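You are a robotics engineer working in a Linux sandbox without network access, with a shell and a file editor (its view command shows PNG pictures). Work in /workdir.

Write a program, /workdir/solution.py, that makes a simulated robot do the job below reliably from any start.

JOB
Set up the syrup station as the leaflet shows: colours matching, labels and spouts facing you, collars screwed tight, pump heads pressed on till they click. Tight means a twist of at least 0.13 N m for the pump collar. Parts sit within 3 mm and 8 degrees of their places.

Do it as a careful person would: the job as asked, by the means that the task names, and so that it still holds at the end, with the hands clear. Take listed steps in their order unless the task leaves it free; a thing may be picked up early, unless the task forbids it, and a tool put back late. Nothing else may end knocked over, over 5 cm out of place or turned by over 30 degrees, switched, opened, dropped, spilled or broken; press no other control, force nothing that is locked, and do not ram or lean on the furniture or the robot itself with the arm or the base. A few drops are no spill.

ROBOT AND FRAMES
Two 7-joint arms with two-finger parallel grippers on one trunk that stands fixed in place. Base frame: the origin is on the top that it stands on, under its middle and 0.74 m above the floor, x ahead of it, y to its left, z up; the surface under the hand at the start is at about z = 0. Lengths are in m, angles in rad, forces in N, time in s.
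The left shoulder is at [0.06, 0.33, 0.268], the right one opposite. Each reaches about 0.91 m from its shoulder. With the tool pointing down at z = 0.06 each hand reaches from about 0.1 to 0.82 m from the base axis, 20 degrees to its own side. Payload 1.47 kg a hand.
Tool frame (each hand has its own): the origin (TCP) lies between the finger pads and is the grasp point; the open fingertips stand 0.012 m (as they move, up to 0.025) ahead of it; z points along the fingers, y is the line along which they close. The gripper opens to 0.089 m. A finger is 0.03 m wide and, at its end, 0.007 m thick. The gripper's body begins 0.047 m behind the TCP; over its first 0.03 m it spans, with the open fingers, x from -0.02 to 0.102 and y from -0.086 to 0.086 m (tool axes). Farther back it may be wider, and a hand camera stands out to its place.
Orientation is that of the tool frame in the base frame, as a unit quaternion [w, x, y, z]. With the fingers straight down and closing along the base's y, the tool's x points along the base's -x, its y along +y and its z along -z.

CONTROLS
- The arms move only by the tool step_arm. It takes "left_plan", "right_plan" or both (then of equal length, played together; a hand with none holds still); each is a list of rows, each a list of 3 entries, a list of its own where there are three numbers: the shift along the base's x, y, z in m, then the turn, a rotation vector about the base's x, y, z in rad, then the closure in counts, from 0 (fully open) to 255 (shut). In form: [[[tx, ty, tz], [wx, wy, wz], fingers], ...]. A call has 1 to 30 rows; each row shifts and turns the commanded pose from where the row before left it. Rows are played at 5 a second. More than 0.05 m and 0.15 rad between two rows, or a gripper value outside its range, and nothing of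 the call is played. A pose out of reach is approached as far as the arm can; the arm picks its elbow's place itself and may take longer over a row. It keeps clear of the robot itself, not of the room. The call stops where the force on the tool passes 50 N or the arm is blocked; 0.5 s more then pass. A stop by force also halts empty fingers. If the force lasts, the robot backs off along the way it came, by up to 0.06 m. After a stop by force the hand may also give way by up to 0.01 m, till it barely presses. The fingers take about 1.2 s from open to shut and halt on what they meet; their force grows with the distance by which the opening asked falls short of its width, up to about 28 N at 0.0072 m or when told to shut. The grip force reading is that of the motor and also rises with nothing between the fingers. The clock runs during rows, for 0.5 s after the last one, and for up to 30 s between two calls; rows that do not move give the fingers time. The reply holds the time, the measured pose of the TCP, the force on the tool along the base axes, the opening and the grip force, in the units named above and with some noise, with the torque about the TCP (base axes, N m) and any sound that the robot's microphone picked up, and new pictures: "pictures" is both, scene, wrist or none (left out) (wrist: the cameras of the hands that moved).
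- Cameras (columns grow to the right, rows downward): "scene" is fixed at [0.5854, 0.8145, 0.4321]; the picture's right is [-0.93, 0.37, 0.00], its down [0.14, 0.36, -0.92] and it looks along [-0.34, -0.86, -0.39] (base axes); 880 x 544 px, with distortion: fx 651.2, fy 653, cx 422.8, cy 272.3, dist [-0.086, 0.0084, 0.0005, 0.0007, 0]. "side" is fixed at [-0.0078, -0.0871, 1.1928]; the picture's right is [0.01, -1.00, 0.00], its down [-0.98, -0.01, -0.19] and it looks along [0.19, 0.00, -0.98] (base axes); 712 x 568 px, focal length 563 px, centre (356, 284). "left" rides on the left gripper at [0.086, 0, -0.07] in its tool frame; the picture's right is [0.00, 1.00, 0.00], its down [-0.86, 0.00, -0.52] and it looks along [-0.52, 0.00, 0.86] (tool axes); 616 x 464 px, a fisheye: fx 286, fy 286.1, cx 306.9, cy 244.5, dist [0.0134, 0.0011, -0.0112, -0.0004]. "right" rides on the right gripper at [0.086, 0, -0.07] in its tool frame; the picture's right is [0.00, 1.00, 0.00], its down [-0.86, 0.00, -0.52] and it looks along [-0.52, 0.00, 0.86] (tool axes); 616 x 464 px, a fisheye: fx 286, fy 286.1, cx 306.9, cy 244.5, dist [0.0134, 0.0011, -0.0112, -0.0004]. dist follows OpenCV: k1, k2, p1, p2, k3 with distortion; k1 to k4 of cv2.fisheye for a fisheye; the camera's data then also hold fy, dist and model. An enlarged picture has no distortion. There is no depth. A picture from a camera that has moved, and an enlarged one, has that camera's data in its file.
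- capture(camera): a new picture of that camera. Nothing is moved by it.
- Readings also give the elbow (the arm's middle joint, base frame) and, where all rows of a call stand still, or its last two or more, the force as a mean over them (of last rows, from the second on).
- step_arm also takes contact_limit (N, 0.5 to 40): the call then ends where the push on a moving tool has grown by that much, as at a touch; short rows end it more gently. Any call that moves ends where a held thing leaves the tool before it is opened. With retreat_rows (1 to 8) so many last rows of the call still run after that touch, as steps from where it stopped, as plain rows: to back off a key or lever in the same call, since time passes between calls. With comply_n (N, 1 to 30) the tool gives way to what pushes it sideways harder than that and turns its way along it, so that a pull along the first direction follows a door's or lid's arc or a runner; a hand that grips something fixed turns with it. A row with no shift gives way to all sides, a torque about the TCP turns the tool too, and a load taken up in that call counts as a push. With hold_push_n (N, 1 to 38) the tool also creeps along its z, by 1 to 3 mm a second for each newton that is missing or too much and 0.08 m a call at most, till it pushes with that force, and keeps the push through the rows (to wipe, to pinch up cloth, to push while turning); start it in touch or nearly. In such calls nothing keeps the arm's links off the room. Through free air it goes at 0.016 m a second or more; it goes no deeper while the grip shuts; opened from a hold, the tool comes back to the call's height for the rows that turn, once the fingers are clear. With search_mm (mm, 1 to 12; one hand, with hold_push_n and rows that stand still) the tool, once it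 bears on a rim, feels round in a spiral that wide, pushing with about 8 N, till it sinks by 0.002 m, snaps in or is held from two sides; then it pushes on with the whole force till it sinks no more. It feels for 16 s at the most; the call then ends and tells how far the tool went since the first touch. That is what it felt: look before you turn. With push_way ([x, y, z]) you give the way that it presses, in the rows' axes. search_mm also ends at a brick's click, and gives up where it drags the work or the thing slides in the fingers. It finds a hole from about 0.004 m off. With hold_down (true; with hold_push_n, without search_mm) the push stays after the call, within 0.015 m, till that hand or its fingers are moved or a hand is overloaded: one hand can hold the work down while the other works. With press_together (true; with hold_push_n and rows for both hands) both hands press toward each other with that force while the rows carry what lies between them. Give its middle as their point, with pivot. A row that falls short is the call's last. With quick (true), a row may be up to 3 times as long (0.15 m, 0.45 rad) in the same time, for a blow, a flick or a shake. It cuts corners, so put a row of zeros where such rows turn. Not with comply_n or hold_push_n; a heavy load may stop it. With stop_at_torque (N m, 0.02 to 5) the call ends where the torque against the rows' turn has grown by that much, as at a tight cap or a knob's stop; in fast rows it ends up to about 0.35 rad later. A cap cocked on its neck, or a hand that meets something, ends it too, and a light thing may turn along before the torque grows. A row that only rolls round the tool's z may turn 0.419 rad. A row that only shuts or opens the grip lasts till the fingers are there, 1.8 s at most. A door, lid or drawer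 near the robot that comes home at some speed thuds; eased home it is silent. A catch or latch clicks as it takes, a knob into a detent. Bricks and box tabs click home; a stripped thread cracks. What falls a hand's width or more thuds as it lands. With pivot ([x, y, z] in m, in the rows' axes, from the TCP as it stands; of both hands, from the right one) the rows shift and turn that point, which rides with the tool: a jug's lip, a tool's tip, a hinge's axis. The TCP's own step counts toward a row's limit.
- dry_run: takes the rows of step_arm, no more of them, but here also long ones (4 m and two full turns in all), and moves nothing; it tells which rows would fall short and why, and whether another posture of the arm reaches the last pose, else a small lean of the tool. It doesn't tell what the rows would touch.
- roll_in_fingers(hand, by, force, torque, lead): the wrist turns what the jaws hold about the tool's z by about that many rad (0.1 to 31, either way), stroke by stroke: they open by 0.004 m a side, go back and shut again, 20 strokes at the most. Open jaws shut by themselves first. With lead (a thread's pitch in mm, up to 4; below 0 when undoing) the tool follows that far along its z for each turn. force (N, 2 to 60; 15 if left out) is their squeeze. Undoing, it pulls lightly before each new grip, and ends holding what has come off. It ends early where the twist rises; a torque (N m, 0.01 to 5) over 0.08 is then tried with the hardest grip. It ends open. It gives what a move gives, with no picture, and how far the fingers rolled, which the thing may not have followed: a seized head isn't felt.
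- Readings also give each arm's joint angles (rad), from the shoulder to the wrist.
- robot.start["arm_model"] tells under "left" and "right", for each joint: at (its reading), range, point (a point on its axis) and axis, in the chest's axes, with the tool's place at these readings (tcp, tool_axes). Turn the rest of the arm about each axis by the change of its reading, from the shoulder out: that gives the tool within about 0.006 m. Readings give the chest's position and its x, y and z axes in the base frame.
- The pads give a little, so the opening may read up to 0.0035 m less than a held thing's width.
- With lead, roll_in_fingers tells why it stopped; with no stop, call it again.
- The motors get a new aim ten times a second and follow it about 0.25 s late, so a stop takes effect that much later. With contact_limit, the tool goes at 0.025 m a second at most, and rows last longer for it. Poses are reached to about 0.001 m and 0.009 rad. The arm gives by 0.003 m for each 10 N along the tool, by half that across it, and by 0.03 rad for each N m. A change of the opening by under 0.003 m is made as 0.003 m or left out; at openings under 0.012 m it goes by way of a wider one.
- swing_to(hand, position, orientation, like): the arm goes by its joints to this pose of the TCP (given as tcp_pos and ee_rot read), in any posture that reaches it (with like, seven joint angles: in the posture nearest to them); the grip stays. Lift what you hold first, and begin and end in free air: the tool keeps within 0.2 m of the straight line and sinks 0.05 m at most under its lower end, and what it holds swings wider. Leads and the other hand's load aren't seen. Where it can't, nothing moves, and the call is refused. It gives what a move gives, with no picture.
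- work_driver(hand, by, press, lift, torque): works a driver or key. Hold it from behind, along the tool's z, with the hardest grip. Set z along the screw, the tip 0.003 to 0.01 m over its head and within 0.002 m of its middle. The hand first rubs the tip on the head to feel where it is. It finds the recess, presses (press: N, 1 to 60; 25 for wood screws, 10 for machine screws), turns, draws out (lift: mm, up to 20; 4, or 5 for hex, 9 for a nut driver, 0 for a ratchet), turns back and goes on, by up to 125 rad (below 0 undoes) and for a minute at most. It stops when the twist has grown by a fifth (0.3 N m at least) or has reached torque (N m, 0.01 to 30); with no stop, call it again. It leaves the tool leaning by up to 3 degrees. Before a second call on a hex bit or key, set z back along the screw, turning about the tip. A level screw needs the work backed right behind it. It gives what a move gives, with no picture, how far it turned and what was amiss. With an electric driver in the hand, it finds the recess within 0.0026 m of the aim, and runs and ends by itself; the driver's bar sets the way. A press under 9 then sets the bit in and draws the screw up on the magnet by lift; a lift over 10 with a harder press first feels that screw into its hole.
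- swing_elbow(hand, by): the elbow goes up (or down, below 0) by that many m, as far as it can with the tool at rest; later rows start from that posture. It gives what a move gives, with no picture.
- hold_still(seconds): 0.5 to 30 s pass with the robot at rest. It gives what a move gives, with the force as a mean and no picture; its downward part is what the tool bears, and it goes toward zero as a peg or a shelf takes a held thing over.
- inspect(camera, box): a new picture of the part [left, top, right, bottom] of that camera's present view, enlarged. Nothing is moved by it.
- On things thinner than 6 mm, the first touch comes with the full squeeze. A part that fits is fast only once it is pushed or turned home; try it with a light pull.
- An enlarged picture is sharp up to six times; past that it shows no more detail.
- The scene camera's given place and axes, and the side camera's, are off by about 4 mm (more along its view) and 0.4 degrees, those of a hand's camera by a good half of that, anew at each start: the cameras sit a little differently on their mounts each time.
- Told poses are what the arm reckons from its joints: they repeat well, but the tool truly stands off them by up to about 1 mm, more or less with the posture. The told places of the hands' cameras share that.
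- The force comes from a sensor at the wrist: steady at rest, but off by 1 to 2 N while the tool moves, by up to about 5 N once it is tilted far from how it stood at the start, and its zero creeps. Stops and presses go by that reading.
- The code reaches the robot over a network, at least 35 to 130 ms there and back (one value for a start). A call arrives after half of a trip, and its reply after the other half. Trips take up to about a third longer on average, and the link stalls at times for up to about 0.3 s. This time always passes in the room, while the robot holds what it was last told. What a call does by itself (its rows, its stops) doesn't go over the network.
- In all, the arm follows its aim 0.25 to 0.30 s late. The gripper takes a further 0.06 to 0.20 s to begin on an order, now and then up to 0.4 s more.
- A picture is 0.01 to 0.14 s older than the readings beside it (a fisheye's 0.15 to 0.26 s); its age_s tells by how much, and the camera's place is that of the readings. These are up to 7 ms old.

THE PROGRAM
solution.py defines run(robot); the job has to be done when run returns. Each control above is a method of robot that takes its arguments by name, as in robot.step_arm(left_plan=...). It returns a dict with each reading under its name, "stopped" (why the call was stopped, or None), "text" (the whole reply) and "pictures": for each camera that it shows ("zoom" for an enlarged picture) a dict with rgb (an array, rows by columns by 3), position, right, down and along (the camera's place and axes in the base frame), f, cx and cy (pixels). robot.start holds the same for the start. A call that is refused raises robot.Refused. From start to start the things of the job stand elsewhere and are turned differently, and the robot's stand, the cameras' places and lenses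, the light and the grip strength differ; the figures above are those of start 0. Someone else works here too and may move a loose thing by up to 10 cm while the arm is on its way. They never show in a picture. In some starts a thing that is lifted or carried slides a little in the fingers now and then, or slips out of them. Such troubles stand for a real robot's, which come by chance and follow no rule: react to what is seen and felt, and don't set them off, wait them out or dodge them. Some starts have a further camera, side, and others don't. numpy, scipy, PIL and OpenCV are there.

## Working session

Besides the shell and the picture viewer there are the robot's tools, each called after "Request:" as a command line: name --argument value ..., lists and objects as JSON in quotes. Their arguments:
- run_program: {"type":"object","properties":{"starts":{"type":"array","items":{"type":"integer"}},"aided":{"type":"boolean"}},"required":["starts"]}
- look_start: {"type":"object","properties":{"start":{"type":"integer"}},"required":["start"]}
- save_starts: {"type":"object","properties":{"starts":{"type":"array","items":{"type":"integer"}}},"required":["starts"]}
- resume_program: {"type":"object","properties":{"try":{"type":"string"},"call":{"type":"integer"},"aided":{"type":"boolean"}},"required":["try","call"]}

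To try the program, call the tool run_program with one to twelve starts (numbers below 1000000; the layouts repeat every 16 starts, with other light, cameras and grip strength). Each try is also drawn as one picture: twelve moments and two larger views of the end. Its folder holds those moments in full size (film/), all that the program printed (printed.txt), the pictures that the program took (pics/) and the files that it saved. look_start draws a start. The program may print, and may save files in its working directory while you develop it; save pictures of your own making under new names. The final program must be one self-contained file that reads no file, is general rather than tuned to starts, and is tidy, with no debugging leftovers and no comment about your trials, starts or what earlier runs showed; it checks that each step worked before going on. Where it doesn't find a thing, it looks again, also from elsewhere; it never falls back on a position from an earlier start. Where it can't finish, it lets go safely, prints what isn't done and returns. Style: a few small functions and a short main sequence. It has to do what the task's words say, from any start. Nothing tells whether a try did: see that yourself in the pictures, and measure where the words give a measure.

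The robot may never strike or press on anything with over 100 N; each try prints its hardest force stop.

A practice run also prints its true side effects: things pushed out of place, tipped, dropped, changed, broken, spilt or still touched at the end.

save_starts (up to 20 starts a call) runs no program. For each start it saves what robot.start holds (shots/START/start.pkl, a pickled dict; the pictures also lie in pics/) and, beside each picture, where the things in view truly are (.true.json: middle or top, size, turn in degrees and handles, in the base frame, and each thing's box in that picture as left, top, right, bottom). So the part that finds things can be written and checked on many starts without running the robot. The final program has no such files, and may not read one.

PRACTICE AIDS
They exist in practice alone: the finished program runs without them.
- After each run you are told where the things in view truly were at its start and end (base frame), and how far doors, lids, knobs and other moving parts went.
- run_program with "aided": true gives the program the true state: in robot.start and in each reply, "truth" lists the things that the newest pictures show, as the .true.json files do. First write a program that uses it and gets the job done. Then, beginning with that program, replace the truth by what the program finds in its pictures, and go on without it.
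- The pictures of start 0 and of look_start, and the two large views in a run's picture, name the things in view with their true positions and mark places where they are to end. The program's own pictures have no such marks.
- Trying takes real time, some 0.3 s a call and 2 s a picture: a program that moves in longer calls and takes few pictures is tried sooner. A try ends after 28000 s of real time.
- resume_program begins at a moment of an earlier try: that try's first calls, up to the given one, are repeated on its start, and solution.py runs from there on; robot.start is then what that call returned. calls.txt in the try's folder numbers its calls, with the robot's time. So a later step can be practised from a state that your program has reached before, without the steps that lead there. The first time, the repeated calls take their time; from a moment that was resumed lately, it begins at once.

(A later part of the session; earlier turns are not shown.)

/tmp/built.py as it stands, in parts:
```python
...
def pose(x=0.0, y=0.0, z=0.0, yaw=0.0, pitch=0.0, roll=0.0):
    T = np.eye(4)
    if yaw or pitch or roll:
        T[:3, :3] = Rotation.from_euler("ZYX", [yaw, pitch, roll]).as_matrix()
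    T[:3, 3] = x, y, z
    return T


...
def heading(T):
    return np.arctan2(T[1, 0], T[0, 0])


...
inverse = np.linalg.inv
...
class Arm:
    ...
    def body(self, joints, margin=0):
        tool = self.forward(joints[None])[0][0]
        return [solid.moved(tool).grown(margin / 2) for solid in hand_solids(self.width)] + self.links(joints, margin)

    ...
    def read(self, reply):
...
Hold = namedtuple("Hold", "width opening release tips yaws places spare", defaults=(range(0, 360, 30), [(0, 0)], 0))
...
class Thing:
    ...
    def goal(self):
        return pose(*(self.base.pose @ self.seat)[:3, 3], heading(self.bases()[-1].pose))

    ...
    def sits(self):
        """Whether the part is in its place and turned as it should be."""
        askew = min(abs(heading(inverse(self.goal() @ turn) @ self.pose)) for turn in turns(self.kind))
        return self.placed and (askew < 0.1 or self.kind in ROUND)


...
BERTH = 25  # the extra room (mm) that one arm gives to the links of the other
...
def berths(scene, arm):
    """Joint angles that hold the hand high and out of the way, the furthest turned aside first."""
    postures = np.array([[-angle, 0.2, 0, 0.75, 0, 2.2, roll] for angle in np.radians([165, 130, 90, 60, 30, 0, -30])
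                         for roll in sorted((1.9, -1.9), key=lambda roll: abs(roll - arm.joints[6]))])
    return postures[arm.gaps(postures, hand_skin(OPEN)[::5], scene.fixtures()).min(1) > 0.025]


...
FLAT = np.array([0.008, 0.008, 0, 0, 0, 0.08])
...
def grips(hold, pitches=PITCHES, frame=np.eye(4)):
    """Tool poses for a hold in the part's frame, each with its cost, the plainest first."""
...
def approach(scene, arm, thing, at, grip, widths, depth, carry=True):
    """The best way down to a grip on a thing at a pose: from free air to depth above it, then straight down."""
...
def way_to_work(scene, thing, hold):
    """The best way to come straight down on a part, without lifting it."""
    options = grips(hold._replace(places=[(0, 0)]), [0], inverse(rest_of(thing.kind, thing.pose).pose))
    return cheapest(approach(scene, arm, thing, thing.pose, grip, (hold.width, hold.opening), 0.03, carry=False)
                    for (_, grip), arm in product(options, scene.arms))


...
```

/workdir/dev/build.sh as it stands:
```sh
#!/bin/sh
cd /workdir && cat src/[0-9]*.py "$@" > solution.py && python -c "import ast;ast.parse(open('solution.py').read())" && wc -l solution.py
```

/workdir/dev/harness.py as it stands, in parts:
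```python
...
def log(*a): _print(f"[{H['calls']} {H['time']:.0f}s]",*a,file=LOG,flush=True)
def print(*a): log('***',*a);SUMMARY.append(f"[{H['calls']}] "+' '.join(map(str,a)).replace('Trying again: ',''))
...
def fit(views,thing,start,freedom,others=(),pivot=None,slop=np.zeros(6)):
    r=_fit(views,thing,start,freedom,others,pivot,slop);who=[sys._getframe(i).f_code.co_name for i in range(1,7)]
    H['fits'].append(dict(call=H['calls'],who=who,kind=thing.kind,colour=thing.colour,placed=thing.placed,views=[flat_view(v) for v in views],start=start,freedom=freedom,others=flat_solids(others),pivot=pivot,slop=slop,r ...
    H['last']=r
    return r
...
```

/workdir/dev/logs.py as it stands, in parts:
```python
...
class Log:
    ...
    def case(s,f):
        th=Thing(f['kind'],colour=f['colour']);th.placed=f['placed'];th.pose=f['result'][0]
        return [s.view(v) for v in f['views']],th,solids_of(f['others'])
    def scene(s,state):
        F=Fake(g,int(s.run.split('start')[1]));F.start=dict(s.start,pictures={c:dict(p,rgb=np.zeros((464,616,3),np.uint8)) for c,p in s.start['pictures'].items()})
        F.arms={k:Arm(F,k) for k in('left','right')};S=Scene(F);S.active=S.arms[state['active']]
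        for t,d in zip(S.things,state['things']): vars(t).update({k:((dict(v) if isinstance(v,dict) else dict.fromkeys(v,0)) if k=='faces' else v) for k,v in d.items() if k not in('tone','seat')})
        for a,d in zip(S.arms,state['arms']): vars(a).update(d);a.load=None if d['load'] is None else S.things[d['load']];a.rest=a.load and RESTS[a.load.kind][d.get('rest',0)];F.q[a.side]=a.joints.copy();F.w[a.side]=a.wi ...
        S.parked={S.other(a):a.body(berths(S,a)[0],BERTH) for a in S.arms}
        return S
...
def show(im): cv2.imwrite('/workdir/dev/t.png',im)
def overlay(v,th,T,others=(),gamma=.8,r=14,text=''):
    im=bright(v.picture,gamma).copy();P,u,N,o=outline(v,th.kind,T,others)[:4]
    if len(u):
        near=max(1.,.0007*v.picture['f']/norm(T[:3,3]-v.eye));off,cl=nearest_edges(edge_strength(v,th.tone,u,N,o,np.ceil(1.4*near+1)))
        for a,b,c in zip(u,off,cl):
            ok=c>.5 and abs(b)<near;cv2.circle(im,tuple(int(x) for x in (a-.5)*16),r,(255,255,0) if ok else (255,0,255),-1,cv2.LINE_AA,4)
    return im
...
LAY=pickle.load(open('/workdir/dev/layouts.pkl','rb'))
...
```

```bash
. /workdir/dev/env; cd /workdir; cat dev/logs.py | head -60; sed -n 75,188p src/5_scene.py
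```

```text
"""offline access to what the harness logged"""
import sys,os,hashlib;sys.path.insert(0,'/workdir/dev')
from fake import *
from viz import mosaic,bright,plane,cv2
g=module();globals().update({k:v for k,v in g.items() if not k.startswith('__')})
np.set_printoptions(precision=1,suppress=True,linewidth=200)
KIND={'syrup rack':'rack','pump stand':'stand','leaflet':'leaflet','drip pan':'pan','drip grate':'grate','syrup pump':'pump','pump collar':'collar','pump head':'head'}
def true_pose(t):
    k=KIND.get(t['name'],'bottle');T=pose(*t['centre'][:2],t['foot_top_z'][0],np.radians(t['yaw']+90))
    if k=='head': T=T@pose(0.0225)
    if k=='pump': T=T@pose(z=0.088)
    return k,T
def nearest(truth,kind,T):
    c=[(norm(U[:3,3]-T[:3,3]),U,t) for t in truth for k,U in [true_pose(t)] if k==kind]
    return min(c,key=lambda x:x[0]) if c else (9,None,None)
def solids_of(ss): return [Solid(*s) for s in ss]
def load_log(run):
    f=open(f'/workdir/runs/{run}/log.pkl','rb');D=pickle.load(f)
    while True:
        try: d=pickle.load(f)
        except Exception: return D
        D['fits']+=d['fits'];D['events']+=d['events'];D['states'].update(d['states'])
class Log:
    def __init__(s,run):
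        s.run=run;s.dir=f'/workdir/runs/{run}';s.__dict__.update(load_log(run))
        try: s.index=pickle.load(open(s.dir+'/index.pkl','rb'))
        except Exception:
            s.index={hashlib.md5(np.ascontiguousarray(cv2.imread(f)[:,:,::-1]).tobytes()).hexdigest():f for f in glob.glob(s.dir+'/pics/*.png')}
            pickle.dump(s.index,open(s.dir+'/index.pkl','wb'))
    def view(s,d):
        return View(dict(d['pic'],rgb=cv2.imread(s.index[d['key']])[:,:,::-1].copy()),d['camera'],solids_of(d['blinds']),d['mount'])
    def case(s,f):
        th=Thing(f['kind'],colour=f['colour']);th.placed=f['placed'];th.pose=f['result'][0]
        return [s.view(v) for v in f['views']],th,solids_of(f['others'])
    def scene(s,state):
        F=Fake(g,int(s.run.split('start')[1]));F.start=dict(s.start,pictures={c:dict(p,rgb=np.zeros((464,616,3),np.uint8)) for c,p in s.start['pictures'].items()})
        F.arms={k:Arm(F,k) for k in('left','right')};S=Scene(F);S.active=S.arms[state['active']]
        for t,d in zip(S.things,state['things']): vars(t).update({k:((dict(v) if isinstance(v,dict) else dict.fromkeys(v,0)) if k=='faces' else v) for k,v in d.items() if k not in('tone','seat')})
        for a,d in zip(S.arms,state['arms']): vars(a).update(d);a.load=None if d['load'] is None else S.things[d['load']];a.rest=a.load and RESTS[a.load.kind][d.get('rest',0)];F.q[a.side]=a.joints.copy();F.w[a.side]=a.width
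        S.parked={S.other(a):a.body(berths(S,a)[0],BERTH) for a in S.arms}
        return S
def logs(*pats): return [Log(f.split('/')[-2]) for p in pats for f in sorted(glob.glob(f'/workdir/runs/{p}*/log.pkl'))]
def show(im): cv2.imwrite('/workdir/dev/t.png',im)
def overlay(v,th,T,others=(),gamma=.8,r=14,text=''):
    im=bright(v.picture,gamma).copy();P,u,N,o=outline(v,th.kind,T,others)[:4]
    if len(u):
        near=max(1.,.0007*v.picture['f']/norm(T[:3,3]-v.eye));off,cl=nearest_edges(edge_strength(v,th.tone,u,N,o,np.ceil(1.4*near+1)))
        for a,b,c in zip(u,off,cl):
            ok=c>.5 and abs(b)<near;cv2.circle(im,tuple(int(x) for x in (a-.5)*16),r,(255,255,0) if ok else (255,0,255),-1,cv2.LINE_AA,4)
    return im
def crop(im,v,th,T,size=310,text='',k=.6):
    u=np.clip(v.project(apply(T,skin_of(th.kind))),0,v.size);c=(u.min(0)+u.max(0))/2;h=(u.max(0)-u.min(0)).max()*k
    im=cv2.warpAffine(im,np.array([[size/2/h,0,-(c[0]-h)*size/2/h],[0,size/2/h,-(c[1]-h)*size/2/h]]),(size,size),flags=cv2.INTER_AREA)
    cv2.putText(im,text,(2,12),0,.42,(0,255,255),1);return im
import json
LAY=pickle.load(open('/workdir/dev/layouts.pkl','rb'))
def raw_view(run,name,err=np.zeros(6)):
    """a View from pics/ alone"""
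    f=f'/workdir/runs/{run}/pics/{name}';p=json.load(open(f+'.json'));p['rgb']=cv2.imread(f+'.png')[:,:,::-1].copy()
    cam=camera_pose(p);M=np.eye(4);M[:3]=np.array([[0,1,0],[-.86,0,-.52],[-.52,0,.86],[.086,0,-.07]]).T;tool=cam@inverse(M)
    def partner(self, arm, margin=0):
        """The solids of the other arm as it stands."""
        return self.other(arm).body(self.other(arm).joints, margin)

    def free_height(self):
        """The height above which nothing on the table is in the way, apart from the leaflet."""
        tops = [thing.skin()[:, 2].max() for thing in self.things if thing.placed]
        return max([0.14, *tops]) + 0.025


def sag(load):
    """How far a load's end may hang down between the jaws."""
    return 0.04 if load and load.kind in TRAYS else 0


def outer_skin(arm):
    """Points on the hand and on what it holds, in the tool frame."""
    held = [apply(arm.grasp, skin_of(arm.load.kind))] if arm.load else []
    return np.vstack([hand_skin(round(arm.width, 3))] + held)


def waypoints(arm, goal, count=500):
    """Postures to pass through on the way to the goal: raised, drawn in and rolled by chance, with the load upright."""
    seeds = arm.joints + np.clip(CHANCE.uniform(-0.4, 1.4, (count, 1)), 0, 1) * (goal - arm.joints)
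    seeds[:, 6] = CHANCE.choice([*np.linspace(-2.6, 2.6, 12), *[arm.joints[6], goal[6]] * 8], count)
    tools = arm.forward(seeds)[0]
    held, last = (arm.grasp, arm.forward(goal[None])[0][0] @ arm.grasp) if arm.load else (np.eye(4), UNDER)
    tools[:, :3, :3] = Rotation.from_rotvec(np.cross((tools @ held)[:, :3, 2], last[:3, 2])).as_matrix() @ tools[:, :3, :3]
    reach = tools[:, :2, 3] - SHOULDERS[arm.side]
    radius = 0.17 + 0.6 * CHANCE.random((count, 1)) ** 2
    tools[:, :2, 3] -= reach * np.maximum(0, 1 - radius / norm(reach, axis=1, keepdims=True))
    tools[:, 2, 3] = CHANCE.uniform(0.22, 0.64, count)
    joints, slack = arm.solve(tools, seeds)
    return joints[slack > 0.1]


def subdivide(start, end, step):
    return np.linspace(start, end, int(np.abs((end - start) * [1, 1, 1, 1, 1, 1, 0.4]).max() / step) + 2)[1:]


def free_postures(scene, arm, goal):
    """A test of which rows of joint angles keep clear of everything and tip no bottle, as far as the ends of the way do."""
    level = scene.free_height() + sag(arm.load) - 0.025 if scene.leaflet.found else 0.27
    obstacles = [block(2000, 2000, 0, 1000 * level), *scene.fixtures(), *scene.solids([arm.load]), *scene.partner(arm, BERTH)]
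    skin, ends = outer_skin(arm)[::3], np.array([arm.joints, goal])
    here, there = arm.gaps(ends, skin, obstacles)
    there[1:] = np.maximum(there[1:], 0.005)
    margins = np.minimum(np.minimum(here, there), 0.025) - 0.005
    lean = lambda joints: (arm.forward(joints)[0] @ arm.grasp)[:, 2, 2] if arm.load and arm.load.kind == "bottle" else np.ones(1)
    lowest = lean(ends).min() - 0.07
    return lambda joints: (arm.gaps(joints, skin, obstacles) > margins).all(1) & (lean(joints) > lowest)


def routes(arm, goal, free):
    """Lists of joint angles that lead to the goal by free stretches, the shortest first."""
    def passable(start, end):
        samples = subdivide(start, end, 0.04)
        return all(free(part).all() for part in (samples[::-8], samples))

    if not free(goal[None]).all():
        return
    if passable(arm.joints, goal):
        yield [arm.joints, goal]
    stops = waypoints(arm, goal)
    stops = np.vstack([arm.joints, goal, stops[free(stops)]])
    lengths = norm((stops[:, None] - stops) * [3, 3, 1, 3, 1, 1, 1], axis=2) ** 1.3 + 4
    lengths[0, 1] = np.inf
    known = cache(lambda a, b: passable(stops[a], stops[b]))
    for _ in range(1200):
        before, way = dijkstra(lengths, indices=0, return_predecessors=True)[1], [1]
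        if before[1] < 0:
            return
        while way[0]:
            way.insert(0, before[way[0]])
        if not (blocked := [edge for edge in pairwise(way) if not known(*edge)]):
            yield stops[way]
        for a, b in blocked or pairwise(way):
            lengths[a, b] = lengths[b, a] = np.inf
            lengths[a] += 0.3
            lengths[:, b] += 0.3


def travel(scene, arm, goal):
    """Takes the arm through free air to these joint angles. Tells whether it found a way."""
    for refusals in range(3):
        way = next(islice(routes(arm, goal, free_postures(scene, arm, goal)), refusals, None), None)
        if way is None:
            break
        with suppress(scene.robot.Refused):
            for joints in np.vstack([subdivide(start, end, 1.3) for start, end in pairwise(way)]):
                arm.swing(joints)
            return True
    return False


def berths(scene, arm):
    """Joint angles that hold the hand high and out of the way, the furthest turned aside first."""
    postures = np.array([[-angle, 0.2, 0, 0.75, 0, 2.2, roll] for angle in np.radians([165, 130, 90, 60, 30, 0, -30])
                         for roll in sorted((1.9, -1.9), key=lambda roll: abs(roll - arm.joints[6]))])
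    return postures[arm.gaps(postures, hand_skin(OPEN)[::5], scene.fixtures()).min(1) > 0.025]


def park(scene, arm):
    if not any(norm(joints - arm.joints) < 0.3 or travel(scene, arm, joints) for joints in berths(scene, arm)):
        raise Failed(f"the {arm.side} arm can't make room")


def take_turn(scene, arm, joints):
    """Parks the other arm and takes this one to these joint angles. Tells whether it found a way."""
    park(scene, scene.other(arm))
    scene.active = arm
    return travel(scene, arm, joints)
```

View /workdir/runs/039_start24/film.png

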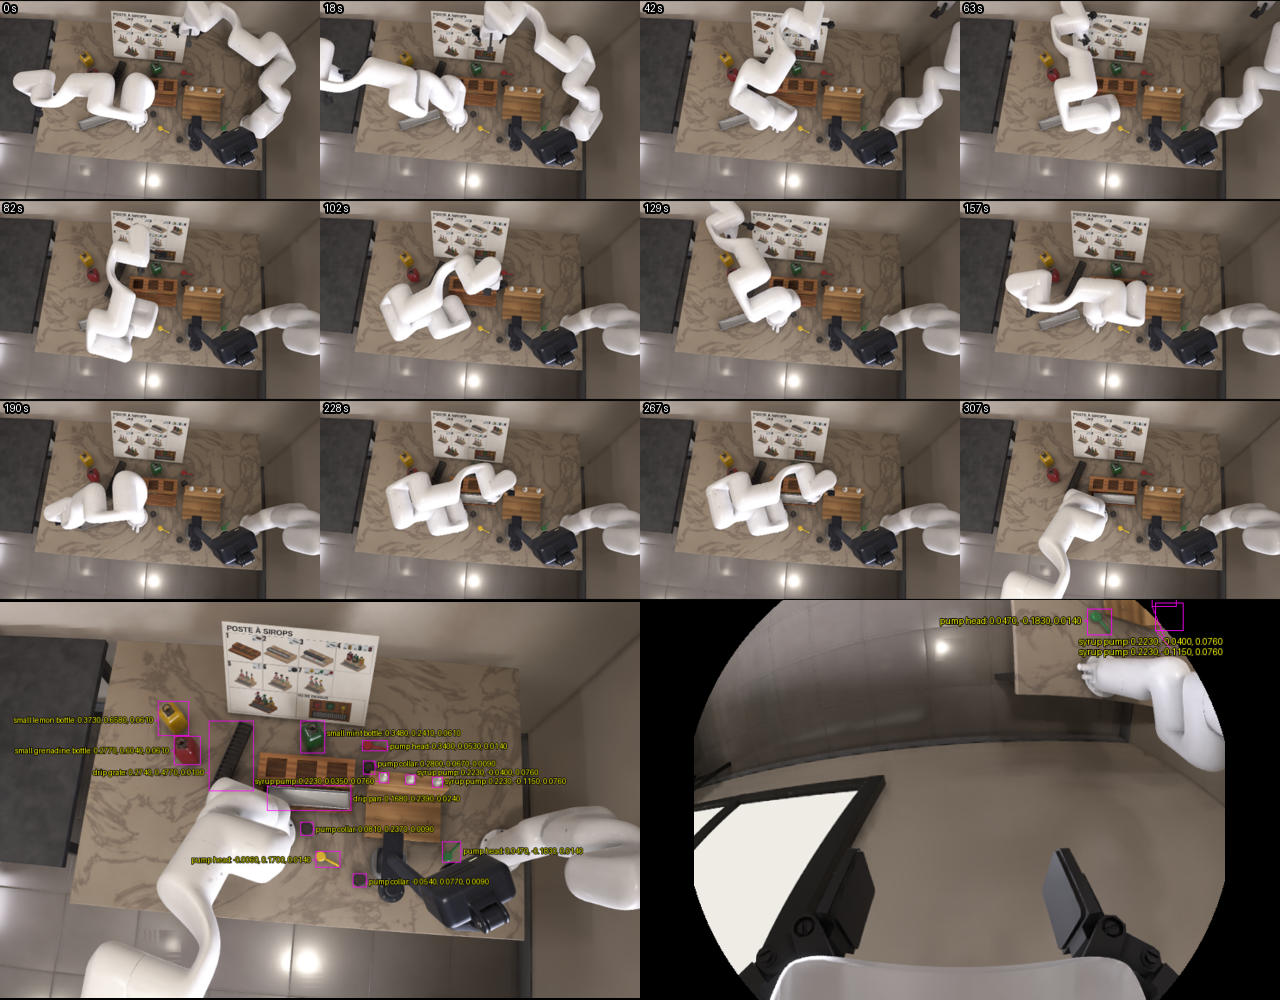

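```bash
. /workdir/dev/env; cd /workdir; dev/build.sh >/dev/null; cat > /tmp/t.py <<'EOF'
import sys;sys.path.insert(0,'/workdir/dev')
from logs import *
np.set_printoptions(precision=3)
for run,call in (('039_start24',154),('038_start24',None),('039_start11',133),('039_start66',None)):
    L=Log(run)
    call=call or [c for c in sorted(L.states) if L.states[c]['things'][7]['placed']][0]
    S=L.scene(L.states[call]);pan=S.steps[0][0];print(run,call,S.rack.pose[:3,3],heading(S.rack.pose),len(S.tried))
    for y in (0,-.04,.04,-.08,.08):
      for pitch in (0,.25,-.25):
        out=[]
        for c,grip in grips(Hold(0,0,0,.02),[pitch],pose(y=y)):
            out.append('/'.join('%.1f'%min(9.9,approach(S,a,pan,pan.goal(),grip,(0,0),.03,carry=False).cost) for a in S.arms).replace('9.9','-'))
        if pitch==0 or y==0: print(y,pitch,' '.join(out))
EOF
python /tmp/t.py
```

```text
039_start24 154 [0.213 0.25  0.   ] 0.002792030438590633 0
0 0 -/- -/1.2 -/2.0 -/2.2 -/- -/- -/- -/1.1 -/1.3 -/- -/- -/-
0 0.25 -/- -/- -/1.4 -/1.0 -/0.2 -/0.1 -/0.2 -/0.3 -/- -/- -/- -/-
0 -0.25 -/- -/0.4 -/- -/- -/- -/- -/- -/- -/1.0 -/1.1 -/- -/-
-0.04 0 -/0.1 -/0.2 -/0.7 -/1.3 -/0.2 -/0.2 -/0.1 -/0.1 -/0.0 -/0.1 -/- -/-
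0.04 0 -/- -/- -/- -/- -/- -/- -/- -/- -/- -/- -/- -/-
-0.08 0 -/0.1 -/0.2 -/0.9 -/1.2 -/0.4 -/0.2 -/0.1 -/0.1 -/0.0 -/0.0 -/0.9 -/0.1
0.08 0 -/- -/- -/- -/- -/- -/- -/- -/- -/- -/- -/- -/-
038_start24 154 [0.213 0.25  0.   ] 0.003787151448414799 0
0 0 -/- -/1.2 -/2.0 -/2.2 -/- -/- -/- -/1.1 -/1.3 -/- -/- -/-
0 0.25 -/- -/- -/1.4 -/1.0 -/0.2 -/0.1 -/0.2 -/0.3 -/- -/- -/- -/-
0 -0.25 -/- -/0.4 -/- -/- -/- -/- -/- -/- -/1.0 -/1.1 -/- -/-
-0.04 0 -/0.1 -/0.2 -/0.7 -/1.3 -/0.2 -/0.2 -/0.1 -/0.1 -/0.0 -/0.1 -/- -/-
0.04 0 -/- -/- -/- -/- -/- -/- -/- -/- -/- -/- -/- -/-
-0.08 0 -/0.1 -/0.2 -/0.9 -/1.2 -/0.4 -/0.2 -/0.1 -/0.1 -/0.0 -/0.0 -/0.9 -/0.1
0.08 0 -/- -/- -/- -/- -/- -/- -/- -/- -/- -/- -/- -/-
039_start11 133 [ 0.214 -0.249  0.   ] 0.005924466537051614 0
0 0 -/- -/- -/- -/- 1.8/- 1.5/- 1.8/- -/- -/- 2.3/- 2.5/- 1.6/-
0 0.25 -/- -/- -/- -/- -/- 0.4/- 0.1/- 0.1/- 0.2/- 1.1/- 1.6/- -/-
0 -0.25 -/- -/- -/- 0.9/- 1.2/- -/- -/- -/- -/- -/- -/- 0.6/-
-0.04 0 -/- -/- -/- -/- -/- -/- -/- -/- -/- -/- -/- -/-
0.04 0 0.3/- -/- -/- 0.3/- 0.0/- 0.1/- 0.1/- 0.2/- 0.2/- 1.3/- 0.7/- 0.3/-
-0.08 0 -/- -/- -/- -/- -/- -/- -/- -/- -/- -/- -/- -/-
0.08 0 0.5/- 0.1/- 0.9/- 0.0/- 0.0/- 0.1/- 0.1/- 0.2/- 0.2/- 1.3/- 0.9/- 0.2/-
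039_start66 110 [ 0.313 -0.25   0.   ] -0.0022477205620045383 0
0 0 0.2/1.5 0.1/1.6 0.1/1.5 0.0/1.5 0.0/1.4 0.1/1.4 0.1/1.4 0.1/1.3 0.2/1.4 0.7/1.4 1.0/1.5 0.2/1.5
0 0.25 0.1/- 0.7/- 0.3/- 0.3/- 0.3/1.2 0.3/0.9 0.1/0.7 0.1/0.6 0.2/0.8 0.5/1.0 0.9/1.4 0.2/-
0 -0.25 0.2/1.1 0.1/1.5 0.1/1.0 0.1/1.2 0.1/1.4 0.1/- 0.1/- 0.2/- 0.4/- 0.9/- 1.2/1.3 0.5/1.0
-0.04 0 0.4/- 0.3/- 0.3/- 0.2/- 0.2/- 0.3/- 0.3/- 0.3/- 0.4/- 0.8/- 1.0/- 0.4/-
0.04 0 0.2/1.4 0.1/1.6 0.1/1.4 0.0/1.3 0.0/1.3 0.1/1.2 0.1/1.2 0.1/1.2 0.2/1.2 0.7/1.2 1.1/1.3 0.2/1.3
-0.08 0 1.1/- 1.4/- 0.7/- 0.4/- 0.3/- 0.4/- 0.4/- 0.4/- 0.5/- 1.0/- 1.2/- 0.5/-
0.08 0 0.2/1.1 0.1/1.4 0.1/1.1 0.0/1.1 0.0/1.1 0.1/1.0 0.1/1.0 0.1/0.9 0.2/1.0 0.7/1.0 1.2/1.0 0.2/1.1
```

```bash
. /workdir/dev/env; cd /workdir; grep -n "rack" runs/039_start24/log.txt | head -6 | cut -c1-170; sed -n '/MISDROP/,$p' runs/039_start24/log.txt | head -12 | cut -c1-170; cat > /tmp/t.py <<'EOF'
import sys;sys.path.insert(0,'/workdir/dev')
from logs import *
np.set_printoptions(precision=3)
L=Log('039_start24')
for call in (154,158):
    S=L.scene(L.states[call]);pan=S.steps[0][0];print(call,[(str(t)) for t in S.things if not t.found],pan.placed,pan.sits(),way_to_work(S,pan,Hold(0,0,0,.02)).cost)
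    for q in berths(S,S.arms[0]):
        S.parked[S.arms[1]]=S.arms[0].body(q,BERTH);print(q,way_to_work(S,pan,Hold(0,0,0,.02)).cost)
EOF
python /tmp/t.py
```

```text
1:[5 4s]   look_for locate r rack ok 0.58 at [283.3 251.2   0. ] moved [0.5 0.3 0. ] no truth
6:[20 27s] calibrate -> right share 0.63 mount [-0.3  0.3 -2.1] [ 2.2 -0.8 -0.7] rack err [69.3  1.1  0. ] -179.8deg  !! cpu 3.0
15:[52 70s]   look_for locate l rack ok 0.81 at [213.3 249.2   0. ] moved [-0.3 -0.2  0. ] no truth
22:[71 95s] calibrate -> left share 0.88 mount [ 1.2 -0.6 -1.8] [-0.  -1.5 -0.9] rack err [0.1 0.5 0. ] 0.2deg  cpu 2.9
55:[148 218s]   line_up locate l rack ok 0.66 at [212.6 249.8   0. ] moved [ 0.5 -0.7  0. ] err [ 0.6 -0.2  0. ] 0.2deg 
61:[157 229s]   look_for locate l rack ok 0.73 at [212.  250.5   0. ] moved [-0.2  0.2  0. ] err [0.  0.5 0. ] 0.1deg 
[149 220s] MISDROP pan (0, -0.008)
[154 228s] ==== advance pan 7 cpu 46 rss 229
[154 228s] go_over pan NONE
[154 228s] *** Trying again: there is no room to handle the pan
[154 228s] ==== advance pan 7 cpu 46 rss 229
[157 229s]   look_for locate l rack ok 0.73 at [212.  250.5   0. ] moved [-0.2  0.2  0. ] err [0.  0.5 0. ] 0.1deg 
[158 229s]   scan locate l green bottle NO 0.58 at [349.7 242.5   0. ] moved [2.6 0.3 0. ] err [1.7 1.5 0. ] 3.0deg 
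[158 229s] go_over pan NONE
[158 229s] *** Trying again: there is no room to handle the pan
[158 229s] ==== advance pan 7 cpu 48 rss 229
[161 232s]   look_for locate l rack ok 0.74 at [212.  250.5   0. ] moved [-0.3  0.1  0. ] err [0.  0.5 0. ] 0.1deg 
[162 232s]   scan locate l green bottle NO 0.57 at [349.7 242.5   0. ] moved [2.7 0.2 0. ] err [1.7 1.5 0. ] 3.0deg 
154 ['rack'] True True 1.1278159779875205
[-2.88  0.2   0.    0.75  0.    2.2  -1.9 ] 1.1278159779875205
[-2.88  0.2   0.    0.75  0.    2.2   1.9 ] 1.1278159779875205
[-2.269  0.2    0.     0.75   0.     2.2   -1.9  ] inf
[-2.269  0.2    0.     0.75   0.     2.2    1.9  ] inf
[-1.571  0.2    0.     0.75   0.     2.2   -1.9  ] inf
[-1.571  0.2    0.     0.75   0.     2.2    1.9  ] inf
[-1.047  0.2    0.     0.75   0.     2.2   -1.9  ] inf
[-1.047  0.2    0.     0.75   0.     2.2    1.9  ] inf
[-0.524  0.2    0.     0.75   0.     2.2   -1.9  ] inf
[-0.524  0.2    0.     0.75   0.     2.2    1.9  ] inf
[-0.    0.2   0.    0.75  0.    2.2  -1.9 ] inf
[-0.    0.2   0.    0.75  0.    2.2   1.9 ] inf
[ 0.524  0.2    0.     0.75   0.     2.2   -1.9  ] inf
[0.524 0.2   0.    0.75  0.    2.2   1.9  ] inf
158 ['rack'] True True 1.27864219809851
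[-2.88  0.2   0.    0.75  0.    2.2  -1.9 ] 1.27864219809851
[-2.88  0.2   0.    0.75  0.    2.2   1.9 ] 1.27864219809851
[-2.269  0.2    0.     0.75   0.     2.2   -1.9  ] inf
[-2.269  0.2    0.     0.75   0.     2.2    1.9  ] inf
[-1.571  0.2    0.     0.75   0.     2.2   -1.9  ] inf
[-1.571  0.2    0.     0.75   0.     2.2    1.9  ] inf
[-1.047  0.2    0.     0.75   0.     2.2   -1.9  ] inf
[-1.047  0.2    0.     0.75   0.     2.2    1.9  ] inf
[-0.524  0.2    0.     0.75   0.     2.2   -1.9  ] inf
[-0.524  0.2    0.     0.75   0.     2.2    1.9  ] inf
[-0.    0.2   0.    0.75  0.    2.2  -1.9 ] inf
[-0.    0.2   0.    0.75  0.    2.2   1.9 ] inf
[ 0.524  0.2    0.     0.75   0.     2.2   -1.9  ] inf
[0.524 0.2   0.    0.75  0.    2.2   1.9  ] inf
```

```bash
. /workdir/dev/env; cd /workdir; for r in runs/0{28,29,32,34,36,37,38,39}_*; do python - "$r" <<'EOF'
import sys,re
r=sys.argv[1];t=open(r+'/log.txt').read().split('==== advance')[0]
a=re.findall(r'look_for locate (\w) rack (\w+) ([\d.]+)',t);b=re.findall(r'calibrate -> (\w)\w+ share ([\d.]+).*?rack (.*?) cpu',t)
print(r[5:].replace('_start',':'),','.join(x[2][1:]+('' if x[1]=='ok' else 'N') for x in a),' '.join(x[1][1:]+('!!' if '!!' in x[2] else '') for x in b),end=' | ')
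EOF
done; echo; sed -n 1,200p src/4_view.py
```

```text
028:0 .78 .94 .94 | 028:10 .79 .91 .95 | 028:11 .70 .89 .91 | 028:13 .83 .93 .92 | 028:15 .67 .93 .94 | 028:5 .87 .93 .90 | 028:8 .43N,.67 .81 .89 | 028:9 .83 .93 .89 | 029:0 .78 .94 .93 | 029:11 .70 .89 .91 | 029:12 .74 .89 .86 | 029:13 .83 .93 .92 | 029:14 .65 .91 .89 | 029:15 .71 .93 .94 | 029:4 .45N,.59 .93 .91 | 029:7 .53 .94 .91 | 032:33 .80 .92 .90 | 032:34 .82 .91 .93 | 032:35 .85 .94 .93 | 032:38 .89 .93 .90 | 032:41 .84 .93 .92 | 032:42 .78 .91 .85 | 032:45 .59 .93 .94 | 032:47 .76 .93 .92 | 034:49 .82 .91 .90 | 034:50 .77 .92 .90 | 034:51 .55 .95 .94 | 034:53 .82 .92 .91 | 034:54 .87 .91 .92 | 034:58 .90 .92 .92 | 034:61 .59 .87 .88 | 034:63 .77 .91 .93 | 036:66 .88 .93 .92 | 036:67 .81 .95 .94 | 036:69 .90 .89 .91 | 036:71 .79 .91 .92 | 036:72 .83 .88 .91 | 036:74 .67 .92 .91 | 036:75 .65 .91 .93 | 036:79 .69 .88 .90 | 037:0 .78 .93 .93 | 037:45 .59 .93 .94 | 037:5 .87 .90 .89 | 037:51 .61 .93 .95 | 037:6 .87 .91 .93 | 037:63 .76 .91 .93 | 037:66 .89 .93 .93 | 037:71 .75 .92 .93 | 037:75 .57 .91 .93 | 037:8 .41N,.72 .85 .90 | 038:11 .70 .89 .91 | 038:24 .58,.84 .63!! .89 | 038:5 .88 .90 .90 | 038:6 .86 .92 .92 | 038:63 .76 .91 .93 | 038:66 .88 .92 .92 | 038:75 .63 .93 .93 | 038:8 .42N,.70 .88 .90 | 039:11 .69 .89 .90 | 039:24 .58,.81 .63!! .88 | 039:5 .88 .94 .91 | 039:6 .88 .92 .93 | 039:66 .89 .90 .94 | 039:75 .56 .92 .94 | 
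# ---------------------------------------------------------------- pictures

def camera_pose(picture):
    T = np.eye(4)
    T[:3] = np.array([picture[key] for key in ("right", "down", "along", "position")]).T
    return T


class View:
    """A picture of a hand's camera, the camera's pose, and the solids that block its sight."""

    def __init__(self, picture, camera, blinds, mount=None):
        self.picture, self.camera, self.blinds, self.tones = picture, camera, blinds, {}
        self.mount = camera if mount is None else mount
        self.eye = camera[:3, 3]
        self.size = np.array(picture["rgb"].shape[1::-1])

    def project(self, points):
        lens, local = self.picture, (points - self.eye) @ self.camera[:3, :3]
        if lens.get("model") == "fisheye":
            reach = np.hypot(local[..., :1], local[..., 1:2]) + 1e-9
            angle = np.arctan2(reach, local[..., 2:])
            flat = local[..., :2] / reach * angle * np.polyval([*lens["dist"][::-1], 1], np.minimum(angle, 1.2) ** 2)
        else:
            flat = local[..., :2] / np.maximum(local[..., 2:], 1e-3)
        return flat * [lens["f"], lens.get("fy", lens["f"])] + [lens["cx"], lens["cy"]]

    def shows(self, points, others=()):
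        """Which points lie inside the picture with nothing known in front of them."""
        pixels, rays = self.project(points), (points - self.eye) / norm(points - self.eye, axis=-1, keepdims=True)
        seen = ((pixels > 3) & (pixels < self.size - 3)).all(-1) & (rays @ self.mount[:3, 2] > 0.52)
        for solid in [*self.blinds, *others]:
            centre = solid.frame[:3, 3] - self.eye
            near = seen & ((rays @ centre) ** 2 > centre @ centre - solid.half @ solid.half)
            if near.any():
                seen[near] = ~solid.hides(points[near], self.eye)
        return seen

    @cached_property
    def rgb(self):
        return cv2.GaussianBlur(self.picture["rgb"].astype(np.float32), (0, 0), 0.8)

    def tone(self, name):
        if name not in self.tones:
            self.tones[name] = likeness(self.rgb, name)
        return self.tones[name]


def likeness(rgb, tone):
    """How much each pixel looks like this tone; 0.3 and more above the surroundings is a clear likeness."""
    red, green, blue = np.moveaxis(np.log(rgb + 8), 2, 0)
    warm, sallow = red - green - 0.18, green - blue - 0.19
    if tone == "cool":
        return 2 * np.clip(blue - red, -0.6, 0)
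    hues = {"red": warm - sallow, "green": np.minimum(-warm, sallow - warm), "yellow": sallow - 2 * np.abs(warm)}
    coloured = np.clip(np.max(list(hues.values()), 0) - 0.15, 0, 0.3)
    if tone == "wood":
        return np.clip(2.5 * (warm + sallow), 0, 0.7) * (1 - coloured / 0.3)
    if tone == "dark":
        return -np.maximum(red, green) - 2 * coloured
    return 1.5 * blue - 0.5 * red if tone == "white" else np.clip(hues[tone] - 0.1, 0, 0.6)


def sample(image, pixels):
    return cv2.remap(image, (pixels - 0.5).astype(np.float32), None, cv2.INTER_LINEAR, borderMode=cv2.BORDER_REPLICATE)


def spots(scene, view, thing, rest):
    """Poses on the table at which the picture has the tone and shape of a thing that rests this way, the best first."""
    solids, skin = [solid.moved(rest) for solid in SHAPES[thing.kind]], apply(rest, skin_of(thing.kind))
    size, height = norm(skin[:, :2], axis=1).max(), skin[:, 2].max()
    cell = np.clip(size / 20, 0.003, 0.01)
    square = lambda half: np.stack(np.meshgrid(*[cell * np.arange(-int(half / cell), int(half / cell) + 1)] * 2, 0), -1)[:, :, 0]
    table, patch = square(0.5) + view.eye * [1, 1, 0], square(size + 5 * cell)
    table[..., 2] = scene.ground(thing, table)
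    layers, tone, others = {}, view.tone("dark" if thing.kind == "grate" else thing.tone), scene.cover(thing)
    for level in (0.1 * height, 0.8 * height):
        points = table + [0, 0, level]
        seen = view.shows(points, others) & (norm(table - view.eye, axis=2) < 0.66 + size)
        layers[level] = np.float32(np.dstack([seen * sample(tone, view.project(points)), seen]))
    yaws, contrasts = np.arange(0, 2 * np.pi / (SYMMETRY.get(thing.kind, 1) if upright(rest) else 1) - 0.1, 0.2), []
    for yaw in yaws:
        gaps = {level: gap(apply(pose(z=level, yaw=-yaw), patch), solids) / cell for level in layers}
        means = []
        for low, high in ((-np.inf, 0.3), (1, 4)):
            kernels = {level: np.float32((low < gaps[level]) & (gaps[level] < high)) for level in layers}
            sums = sum(cv2.filter2D(layers[level], -1, kernels[level], borderType=cv2.BORDER_CONSTANT) for level in layers)
            shown = sums[..., 1] / sum(kernel.sum() for kernel in kernels.values())
            means.append((sums[..., 0] / (sums[..., 1] + 1e-3), shown))
        (inside, shown), (around, shown_around) = means
        contrasts.append((inside - around) * (shown > 0.6) * (shown_around > 0.35) * np.sqrt(np.abs(shown)))
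    best, turn = np.max(contrasts, 0), np.argmax(contrasts, 0)
    peaks = np.argwhere((best == maximum_filter(best, int(min(size, 0.035) / cell) + 5)) & (best > 0.05))
    return [pose(*table[i, j], yaws[turn[i, j]]) @ rest for i, j in sorted(peaks, key=lambda peak: -best[tuple(peak)])]


def trace(polygon, eye, spacing):
    """Points round a closed polygon, evenly spaced as seen from the eye, and its direction at each."""
    sides, rays = np.roll(polygon, -1, 0) - polygon, polygon - eye
    lengths = norm(np.cross(sides, rays), axis=1) / norm(rays, axis=1) + 1e-12
    stops = np.arange(spacing / 2, lengths.sum(), spacing)
    side = np.searchsorted(np.cumsum(lengths), stops)
    ways = sides[side] / lengths[side, None]
    return polygon[side] + ways * (stops - np.cumsum(lengths)[side] + lengths[side])[:, None], ways


def outline(view, kind, T, others):
    """Points on the lines that a thing at pose T shows, their pixels and normals, and how much each counts without the tone."""
    solids = [solid.moved(T) for solid in SHAPES[kind]]
    spacing = max(norm(solids[0].half) / 30, 0.001)
    flatten = lambda points: (local := (points - view.eye) @ view.camera[:3, :3])[:, :2] / np.maximum(local[:, 2:], 0.01)
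    clouds = [solid.corners() for solid in solids[:OUTLINED[kind]]]
    hulls = [ConvexHull(flatten(cloud), qhull_options="QJ") for cloud in clouds]
    lines = []
    for cloud, hull in zip(clouds, hulls):
        points, ways = trace(cloud[hull.vertices], view.eye, spacing)
        free = view.shows(points, solids[OUTLINED[kind]:] if kind == "bottle" else ())
        for other in hulls:
            free &= other is hull or (np.c_[flatten(points), free] @ other.equations.T).max(1) > -1e-4
        lines.append((points[free], ways[free], np.full(free.sum(), float(kind == "pump"))))
    for rim in RIMS.get(kind, ()):
        points, ways = trace(rim.moved(T).ring(*rim.profile[-1])[::-1], view.eye, spacing)
        free = view.shows(points + 0.001 * (up := (T @ rim.at)[:3, 2]), solids) & ((view.eye - points) @ up > 0)
        lines.append((points[free], ways[free], np.full(free.sum(), np.inf if hulls else 0.4)))
    points, ways, credit = (np.concatenate(column) for column in zip(*lines))
    seen = view.shows(points, others)
    pixels = view.project(points[seen])
    normals = (view.project((points + 1e-4 * ways)[seen]) - pixels)[:, ::-1] * [1, -1]
    return apply(inverse(T), points[seen]), pixels, normals / (norm(normals, axis=1, keepdims=True) + 1e-12), credit[seen]


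def edge_strength(view, tone, pixels, normals, credit, span):
    """How clear an edge, with the tone on its inner side, lies at each half pixel across the outline."""
    probes = pixels[:, None] + np.arange(-span - 3, span + 3.1, 0.5)[:, None] * normals[:, None]
    rgb, tone = sample(view.rgb, probes), sample(view.tone(tone), probes)
    change = norm(rgb[:, 8:-4] - rgb[:, 4:-8], axis=2) / (norm(rgb[:, 8:-4] + rgb[:, 4:-8], axis=2) / 2 + 20)
    return np.sqrt(change) * np.clip(credit[:, None] + (tone[:, :-12] - tone[:, 12:]) / 0.25, 0, 1)


def search(strength, slopes, scale):
    """The step that brings the most points onto edges, by rounds of ever closer random guesses."""
    random, middle = np.random.default_rng(0), strength.shape[1] // 2
    steps = np.zeros((1, len(slopes)))
    for size in np.geomspace(1, 0.04, 6):
        steps = random.choice(steps, 1500) + scale * size * random.normal(size=(1500, len(slopes)))
        blurred = gaussian_filter(np.clip(strength - 0.15, 0, 0.25), (0, 1 + size * middle / 12))
        score = blurred[np.arange(len(blurred)), np.clip(middle + 2 * steps @ slopes, 0, 2 * middle).round().astype(int)].mean(1)
        steps = steps[np.argsort(0.004 * (steps ** 2).sum(1) - score / (score.max() + 1e-9))[:30]]
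    return steps[0]


def nearest_edges(strength):
    """The offset (pixels) of the edge that each point most likely belongs to, and how clear that edge is."""
    offsets, rows = (np.arange(strength.shape[1]) - strength.shape[1] // 2) / 2, np.arange(len(strength))
    peaks = (strength >= maximum_filter(strength, (1, 5))) * strength
    best = (peaks * np.exp(-(offsets / offsets[-1]) ** 2))[:, 1:-1].argmax(1) + 1
    before, at, after = (strength[rows, best + k] for k in (-1, 0, 1))
    shift = np.clip((after - before) / (2 * at - before - after + 1e-6), -1, 1) / 4
    return offsets[best] + shift, np.clip((peaks[rows, best] - 0.15) / 0.15, 0, 1)


def fit(views, thing, start, freedom, others=(), pivot=None, slop=np.zeros(6)):
    """Moves a thing from its start pose till its outline lies on the pictures' edges.

    freedom is the scatter of its pose along and about the pivot's axes, slop that of the camera on its mount.
    Gives the pose, the share of its outline in view that was found, and the correction of the mount.
    """
    pivot = pose(*start[:3, 3]) if pivot is None else pivot
    scatter, state = np.r_[freedom, slop], np.zeros(12)
    near = max(1.0, 0.0007 * views[0].picture["f"] / norm(start[:3, 3] - views[0].eye))

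    def posed(state, view):
        shift = view.mount @ inverse(nudge((state * scatter)[6:])) @ inverse(view.mount)
        return shift @ pivot @ nudge((state * scatter)[:6]) @ inverse(pivot) @ start

    def across(view):
        points, pixels, normals, credit = outline(view, thing.kind, posed(state, view), others)
        moved = np.array([view.project(apply(posed(state + 1e-3 * unit, view), points)) for unit in np.eye(12)])
        return pixels, normals, credit, ((moved - pixels) * normals).sum(2) / 1e-3, points

    for scale, tolerance in ((1, 0), (0.25, 0), (0, 1.5 * near), (0, near), (0, 0.7 * near)):
        lines = [across(view) for view in views]
        slopes = np.hstack([line[3] for line in lines])
        if slopes.shape[1] < 12:
            return start, 0.0, np.eye(4)
        span = np.ceil(3 * scale * norm(slopes, axis=0).max() + 2 * tolerance + 1)
        strength = np.vstack([edge_strength(view, thing.tone, *line[:3], span) for view, line in zip(views, lines) if len(line[0])])
        if scale:
            state += search(strength, slopes, scale)
            continue
        (offsets, clear), step = nearest_edges(strength), np.zeros(12)
        for _ in range(4):
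            weights = clear / (1 + ((offsets - step @ slopes) / tolerance) ** 2) ** 2 / tolerance ** 2 / 4
            step = np.linalg.solve(slopes * weights @ slopes.T + np.eye(12), slopes * weights @ offsets - state)
        state += step
    ends = tray_ends(thing.kind, np.vstack([line[4] for line in lines])).any(0)  # these tell where it lies lengthwise
    share = np.average(clear * (np.abs(offsets - step @ slopes) < near), weights=np.where(ends, np.clip((~ends).sum() / (ends.sum() + 1), 1, 4), 1))
    return pivot @ nudge((state * scatter)[:6]) @ inverse(pivot) @ start, share, nudge((state * scatter)[6:])
```

```bash
. /workdir/dev/env; cd /workdir; cat > /tmp/t.py <<'EOF'
import sys;sys.path.insert(0,'/workdir/dev')
from logs import *
np.set_printoptions(precision=2)
for n in range(16):
    R=[T for k,c,T in LAY[n] if k=='rack'][0];print(n,inverse(R)[:2,3],round(np.degrees(heading(R))),end=' | ')
print()
L=Log('039_start24')
for f in L.fits[:40]:
    if f['kind']=='rack' and f['call']<=5:
        views,th,o=L.case(f);T=f['result'][0]
        print(f['call'],f['who'][:3],T[:2,3],round(np.degrees(heading(T))),'%.2f'%f['result'][1],'rev about pockets %.2f'%fit(views,th,T@pose(.0706,yaw=np.pi),FLAT,o)[1])
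EOF
python /tmp/t.py
```

```text
0 [-0.31  0.05] 0 | 1 [-0.16 -0.4 ] -45 | 2 [-0.31  0.25] 0 | 3 [-0.31  0.  ] 0 | 4 [-0.31  0.05] 0 | 5 [-0.16 -0.4 ] -45 | 6 [-0.31 -0.25] 0 | 7 [-0.31  0.05] 0 | 8 [-0.21 -0.25] 0 | 9 [-0.31 -0.25] 0 | 10 [-0.31 -0.15] 0 | 11 [-0.21  0.25] 0 | 12 [-0.31 -0.25] 0 | 13 [-0.31 -0.25] 0 | 14 [-0.31 -0.25] 0 | 15 [-0.31 -0.15] 0 | 
4 ['match', 'match', 'look_for'] [0.21 0.25] 0 0.98 rev about pockets 0.62
4 ['match', 'match', 'look_for'] [0.21 0.25] -179 0.49 rev about pockets 0.15
4 ['match', 'match', 'look_for'] [0.28 0.25] -180 0.62 rev about pockets 0.98
4 ['match', 'match', 'look_for'] [0.3  0.26] 2 0.23 rev about pockets 0.24
4 ['match', 'match', 'look_for'] [ 0.24 -0.07] 167 0.19 rev about pockets 0.59
4 ['match', 'match', 'look_for'] [ 0.26 -0.06] 0 0.22 rev about pockets 0.14
4 ['match', 'match', 'look_for'] [ 0.26 -0.01] 171 0.23 rev about pockets 0.62
4 ['match', 'match', 'look_for'] [ 0.26 -0.01] 0 0.25 rev about pockets 0.17
5 ['match', 'match', 'locate'] [0.28 0.25] -180 0.58 rev about pockets 0.86
5 ['match', 'match', 'locate'] [0.3  0.25] 1 0.23 rev about pockets 0.21
```

```bash
. /workdir/dev/env; cd /workdir; sed -n '/does not lie flat/,$p' runs/039_start5/log.txt | grep -v "scan locate" | head -32 | cut -c1-175; echo; for r in runs/0{28,29,32,34,36,38}_*; do grep -m1 "proud -> pan" $r/log.txt | awk '{printf "%s ", $6}'; done; echo; grep -E "^\[(170|171|172|173) " runs/039_start11/log.txt | cut -c1-420
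```

```text
[236 402s] *** The pan does not lie flat.
[238 405s] go_over pan r c1.9 pitch0 sw1.0 sh0 at [335.4 202.5  45.9]
[247 420s]   reach locate r rack ok 0.82 at [398.2 168.9   0. ] moved [1.5 2.  0. ] err [1.2 0.9 0. ] 0.0deg 
[251 426s] grip -> width 2.9 cpu 0.0
[253 429s] ==== advance pan 7 cpu 38 rss 206
[255 430s]   load pan 0.37 0.37 0.40 0.41 0.60 0.33 0.55 0.37 shift [-15.1   0.  -10.7] turn [ -0.  -21.8   0.1] width 2.9 err [-1.7 -1.8  9.7] 0.0deg  !!
[255 430s] go_over pan NONE
[255 430s] *** Trying again: there is no room to handle the pan
[255 430s] ==== advance pan 7 cpu 39 rss 206
[257 433s]   load pan 0.36 0.36 0.39 0.52 0.62 0.28 0.59 0.60 shift [ 0.1  0.  -0.2] turn [-0.  0.  0.] width 2.9 err [-1.7 -1.8 10. ] -0.0deg  !!
[257 433s] go_over pan NONE
[257 433s] *** Trying again: there is no room to handle the pan
[257 433s] ==== advance pan 7 cpu 40 rss 206
[259 435s]   load pan 0.36 0.36 0.39 0.55 0.61 0.29 0.58 0.60 shift [-0.  -0.1 -0.2] turn [-0. -0.  0.] width 2.9 err [-1.6 -1.8 10.1] -0.1deg  !!
[259 435s] go_over pan NONE
[259 435s] *** Trying again: there is no room to handle the pan
[259 435s] ==== advance pan 7 cpu 41 rss 206
[261 437s]   load pan 0.36 0.36 0.38 0.43 0.61 0.28 0.61 0.61 shift [ 0.  -0.  -0.3] turn [ 0. -0.  0.] width 2.9 err [-1.6 -1.9 10.5] -0.1deg  !!
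[261 437s] go_over pan NONE
[261 437s] *** Trying again: there is no room to handle the pan
[261 437s] ==== advance pan 7 cpu 42 rss 206
[263 439s]   load pan 0.36 0.37 0.39 0.40 0.65 0.27 0.61 0.61 shift [-0.  -0.  -0.2] turn [0. 0. 0.] width 2.9 err [-1.5 -1.9 10.6] -0.1deg  !!
[263 439s] go_over pan NONE
[263 439s] *** Trying again: there is no room to handle the pan
[263 439s] ==== advance pan 7 cpu 43 rss 206
[265 441s]   load pan 0.34 0.34 0.39 0.29 0.62 0.30 0.62 0.65 shift [-0.1 -0.  -0.1] turn [0. 0. 0.] width 2.9 err [-1.5 -1.9 10.7] -0.1deg  !!
[265 441s] go_over pan NONE
[265 441s] *** Trying again: there is no room to handle the pan
[265 441s] ==== advance pan 7 cpu 44 rss 206
[267 443s]   load pan 0.32 0.34 0.41 0.39 0.61 0.32 0.61 0.66 shift [ 0.  0. -0.] turn [0. 0. 0.] width 2.9 err [-1.5 -1.9 10.8] -0.1deg  !!
[267 443s] go_over pan NONE
[267 443s] *** Trying again: there is no room to handle the pan

-1.2 -0.9 -0.5 -0.7 -0.4 -0.4 -1.3 -0.6 -0.7 -0.5 -0.9 5.1 -0.3 -0.8 -0.2 -0.5 -0.5 -0.6 0.0 -0.2 -0.5 -1.0 -0.7 3.6 -0.1 -0.7 -0.7 -1.2 -0.6 -0.8 -0.7 -0.4 -1.4 -0.8 -0.1 -0.3 -0.5 -1.4 -0.8 -1.1 -0.8 -0.3 
[170 275s] PUSH 5 None [array([ 169.1, -249.3,   41.6])] ["left joints allow a turn about the tool's z of: [1.222, -2.618]"] [array([-0.8,  0.9,  5. ])]
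[171 277s] PUSH 5 None [array([ 169.4, -244.1,   38.5])] ["left joints allow a turn about the tool's z of: [1.222, -2.618]", 'stops so far: 1, the hardest at 50 N', 'stopped in row 8 (left hand): the force on the tool passed its limit at 50 N (the readings are from after the stop); the commanded pose is now the measured one'] [array([ 0. , -0.2,  0.2])]
[171 277s] step_arm stopped: stopped in row 8 (left hand): the force on the tool passed its limit at 50 N (the readings are from after the stop) heard: None [array([ 0. , -0.2,  0.2])] 
```

```bash
. /workdir/dev/env; cd /workdir; cat > /tmp/t.py <<'EOF'
import sys;sys.path.insert(0,'/workdir/dev')
from logs import *
L=Log('039_start5')
F=[f for f in L.fits if f['call']==255 and f['kind']=='pan']
ims=[]
for f in (F[0],F[4]):
    views,th,o=L.case(f);ims.append(overlay(views[0],th,f['result'][0],o))
print([t for t in f['truth'] if t['name']=='drip pan'])
print(F[0]['start'][:3,3]*1e3)
show(np.hstack(ims))
EOF
python /tmp/t.py | cut -c1-500
```

```text
[{'name': 'drip pan', 'centre': [0.378, 0.21, 0.214], 'size': [0.24, 0.052, 0.016], 'yaw': -135.0, 'tilt': 0, 'foot_top_z': [0.206, 0.223]}]
[365.7 197.5 205. ]
```

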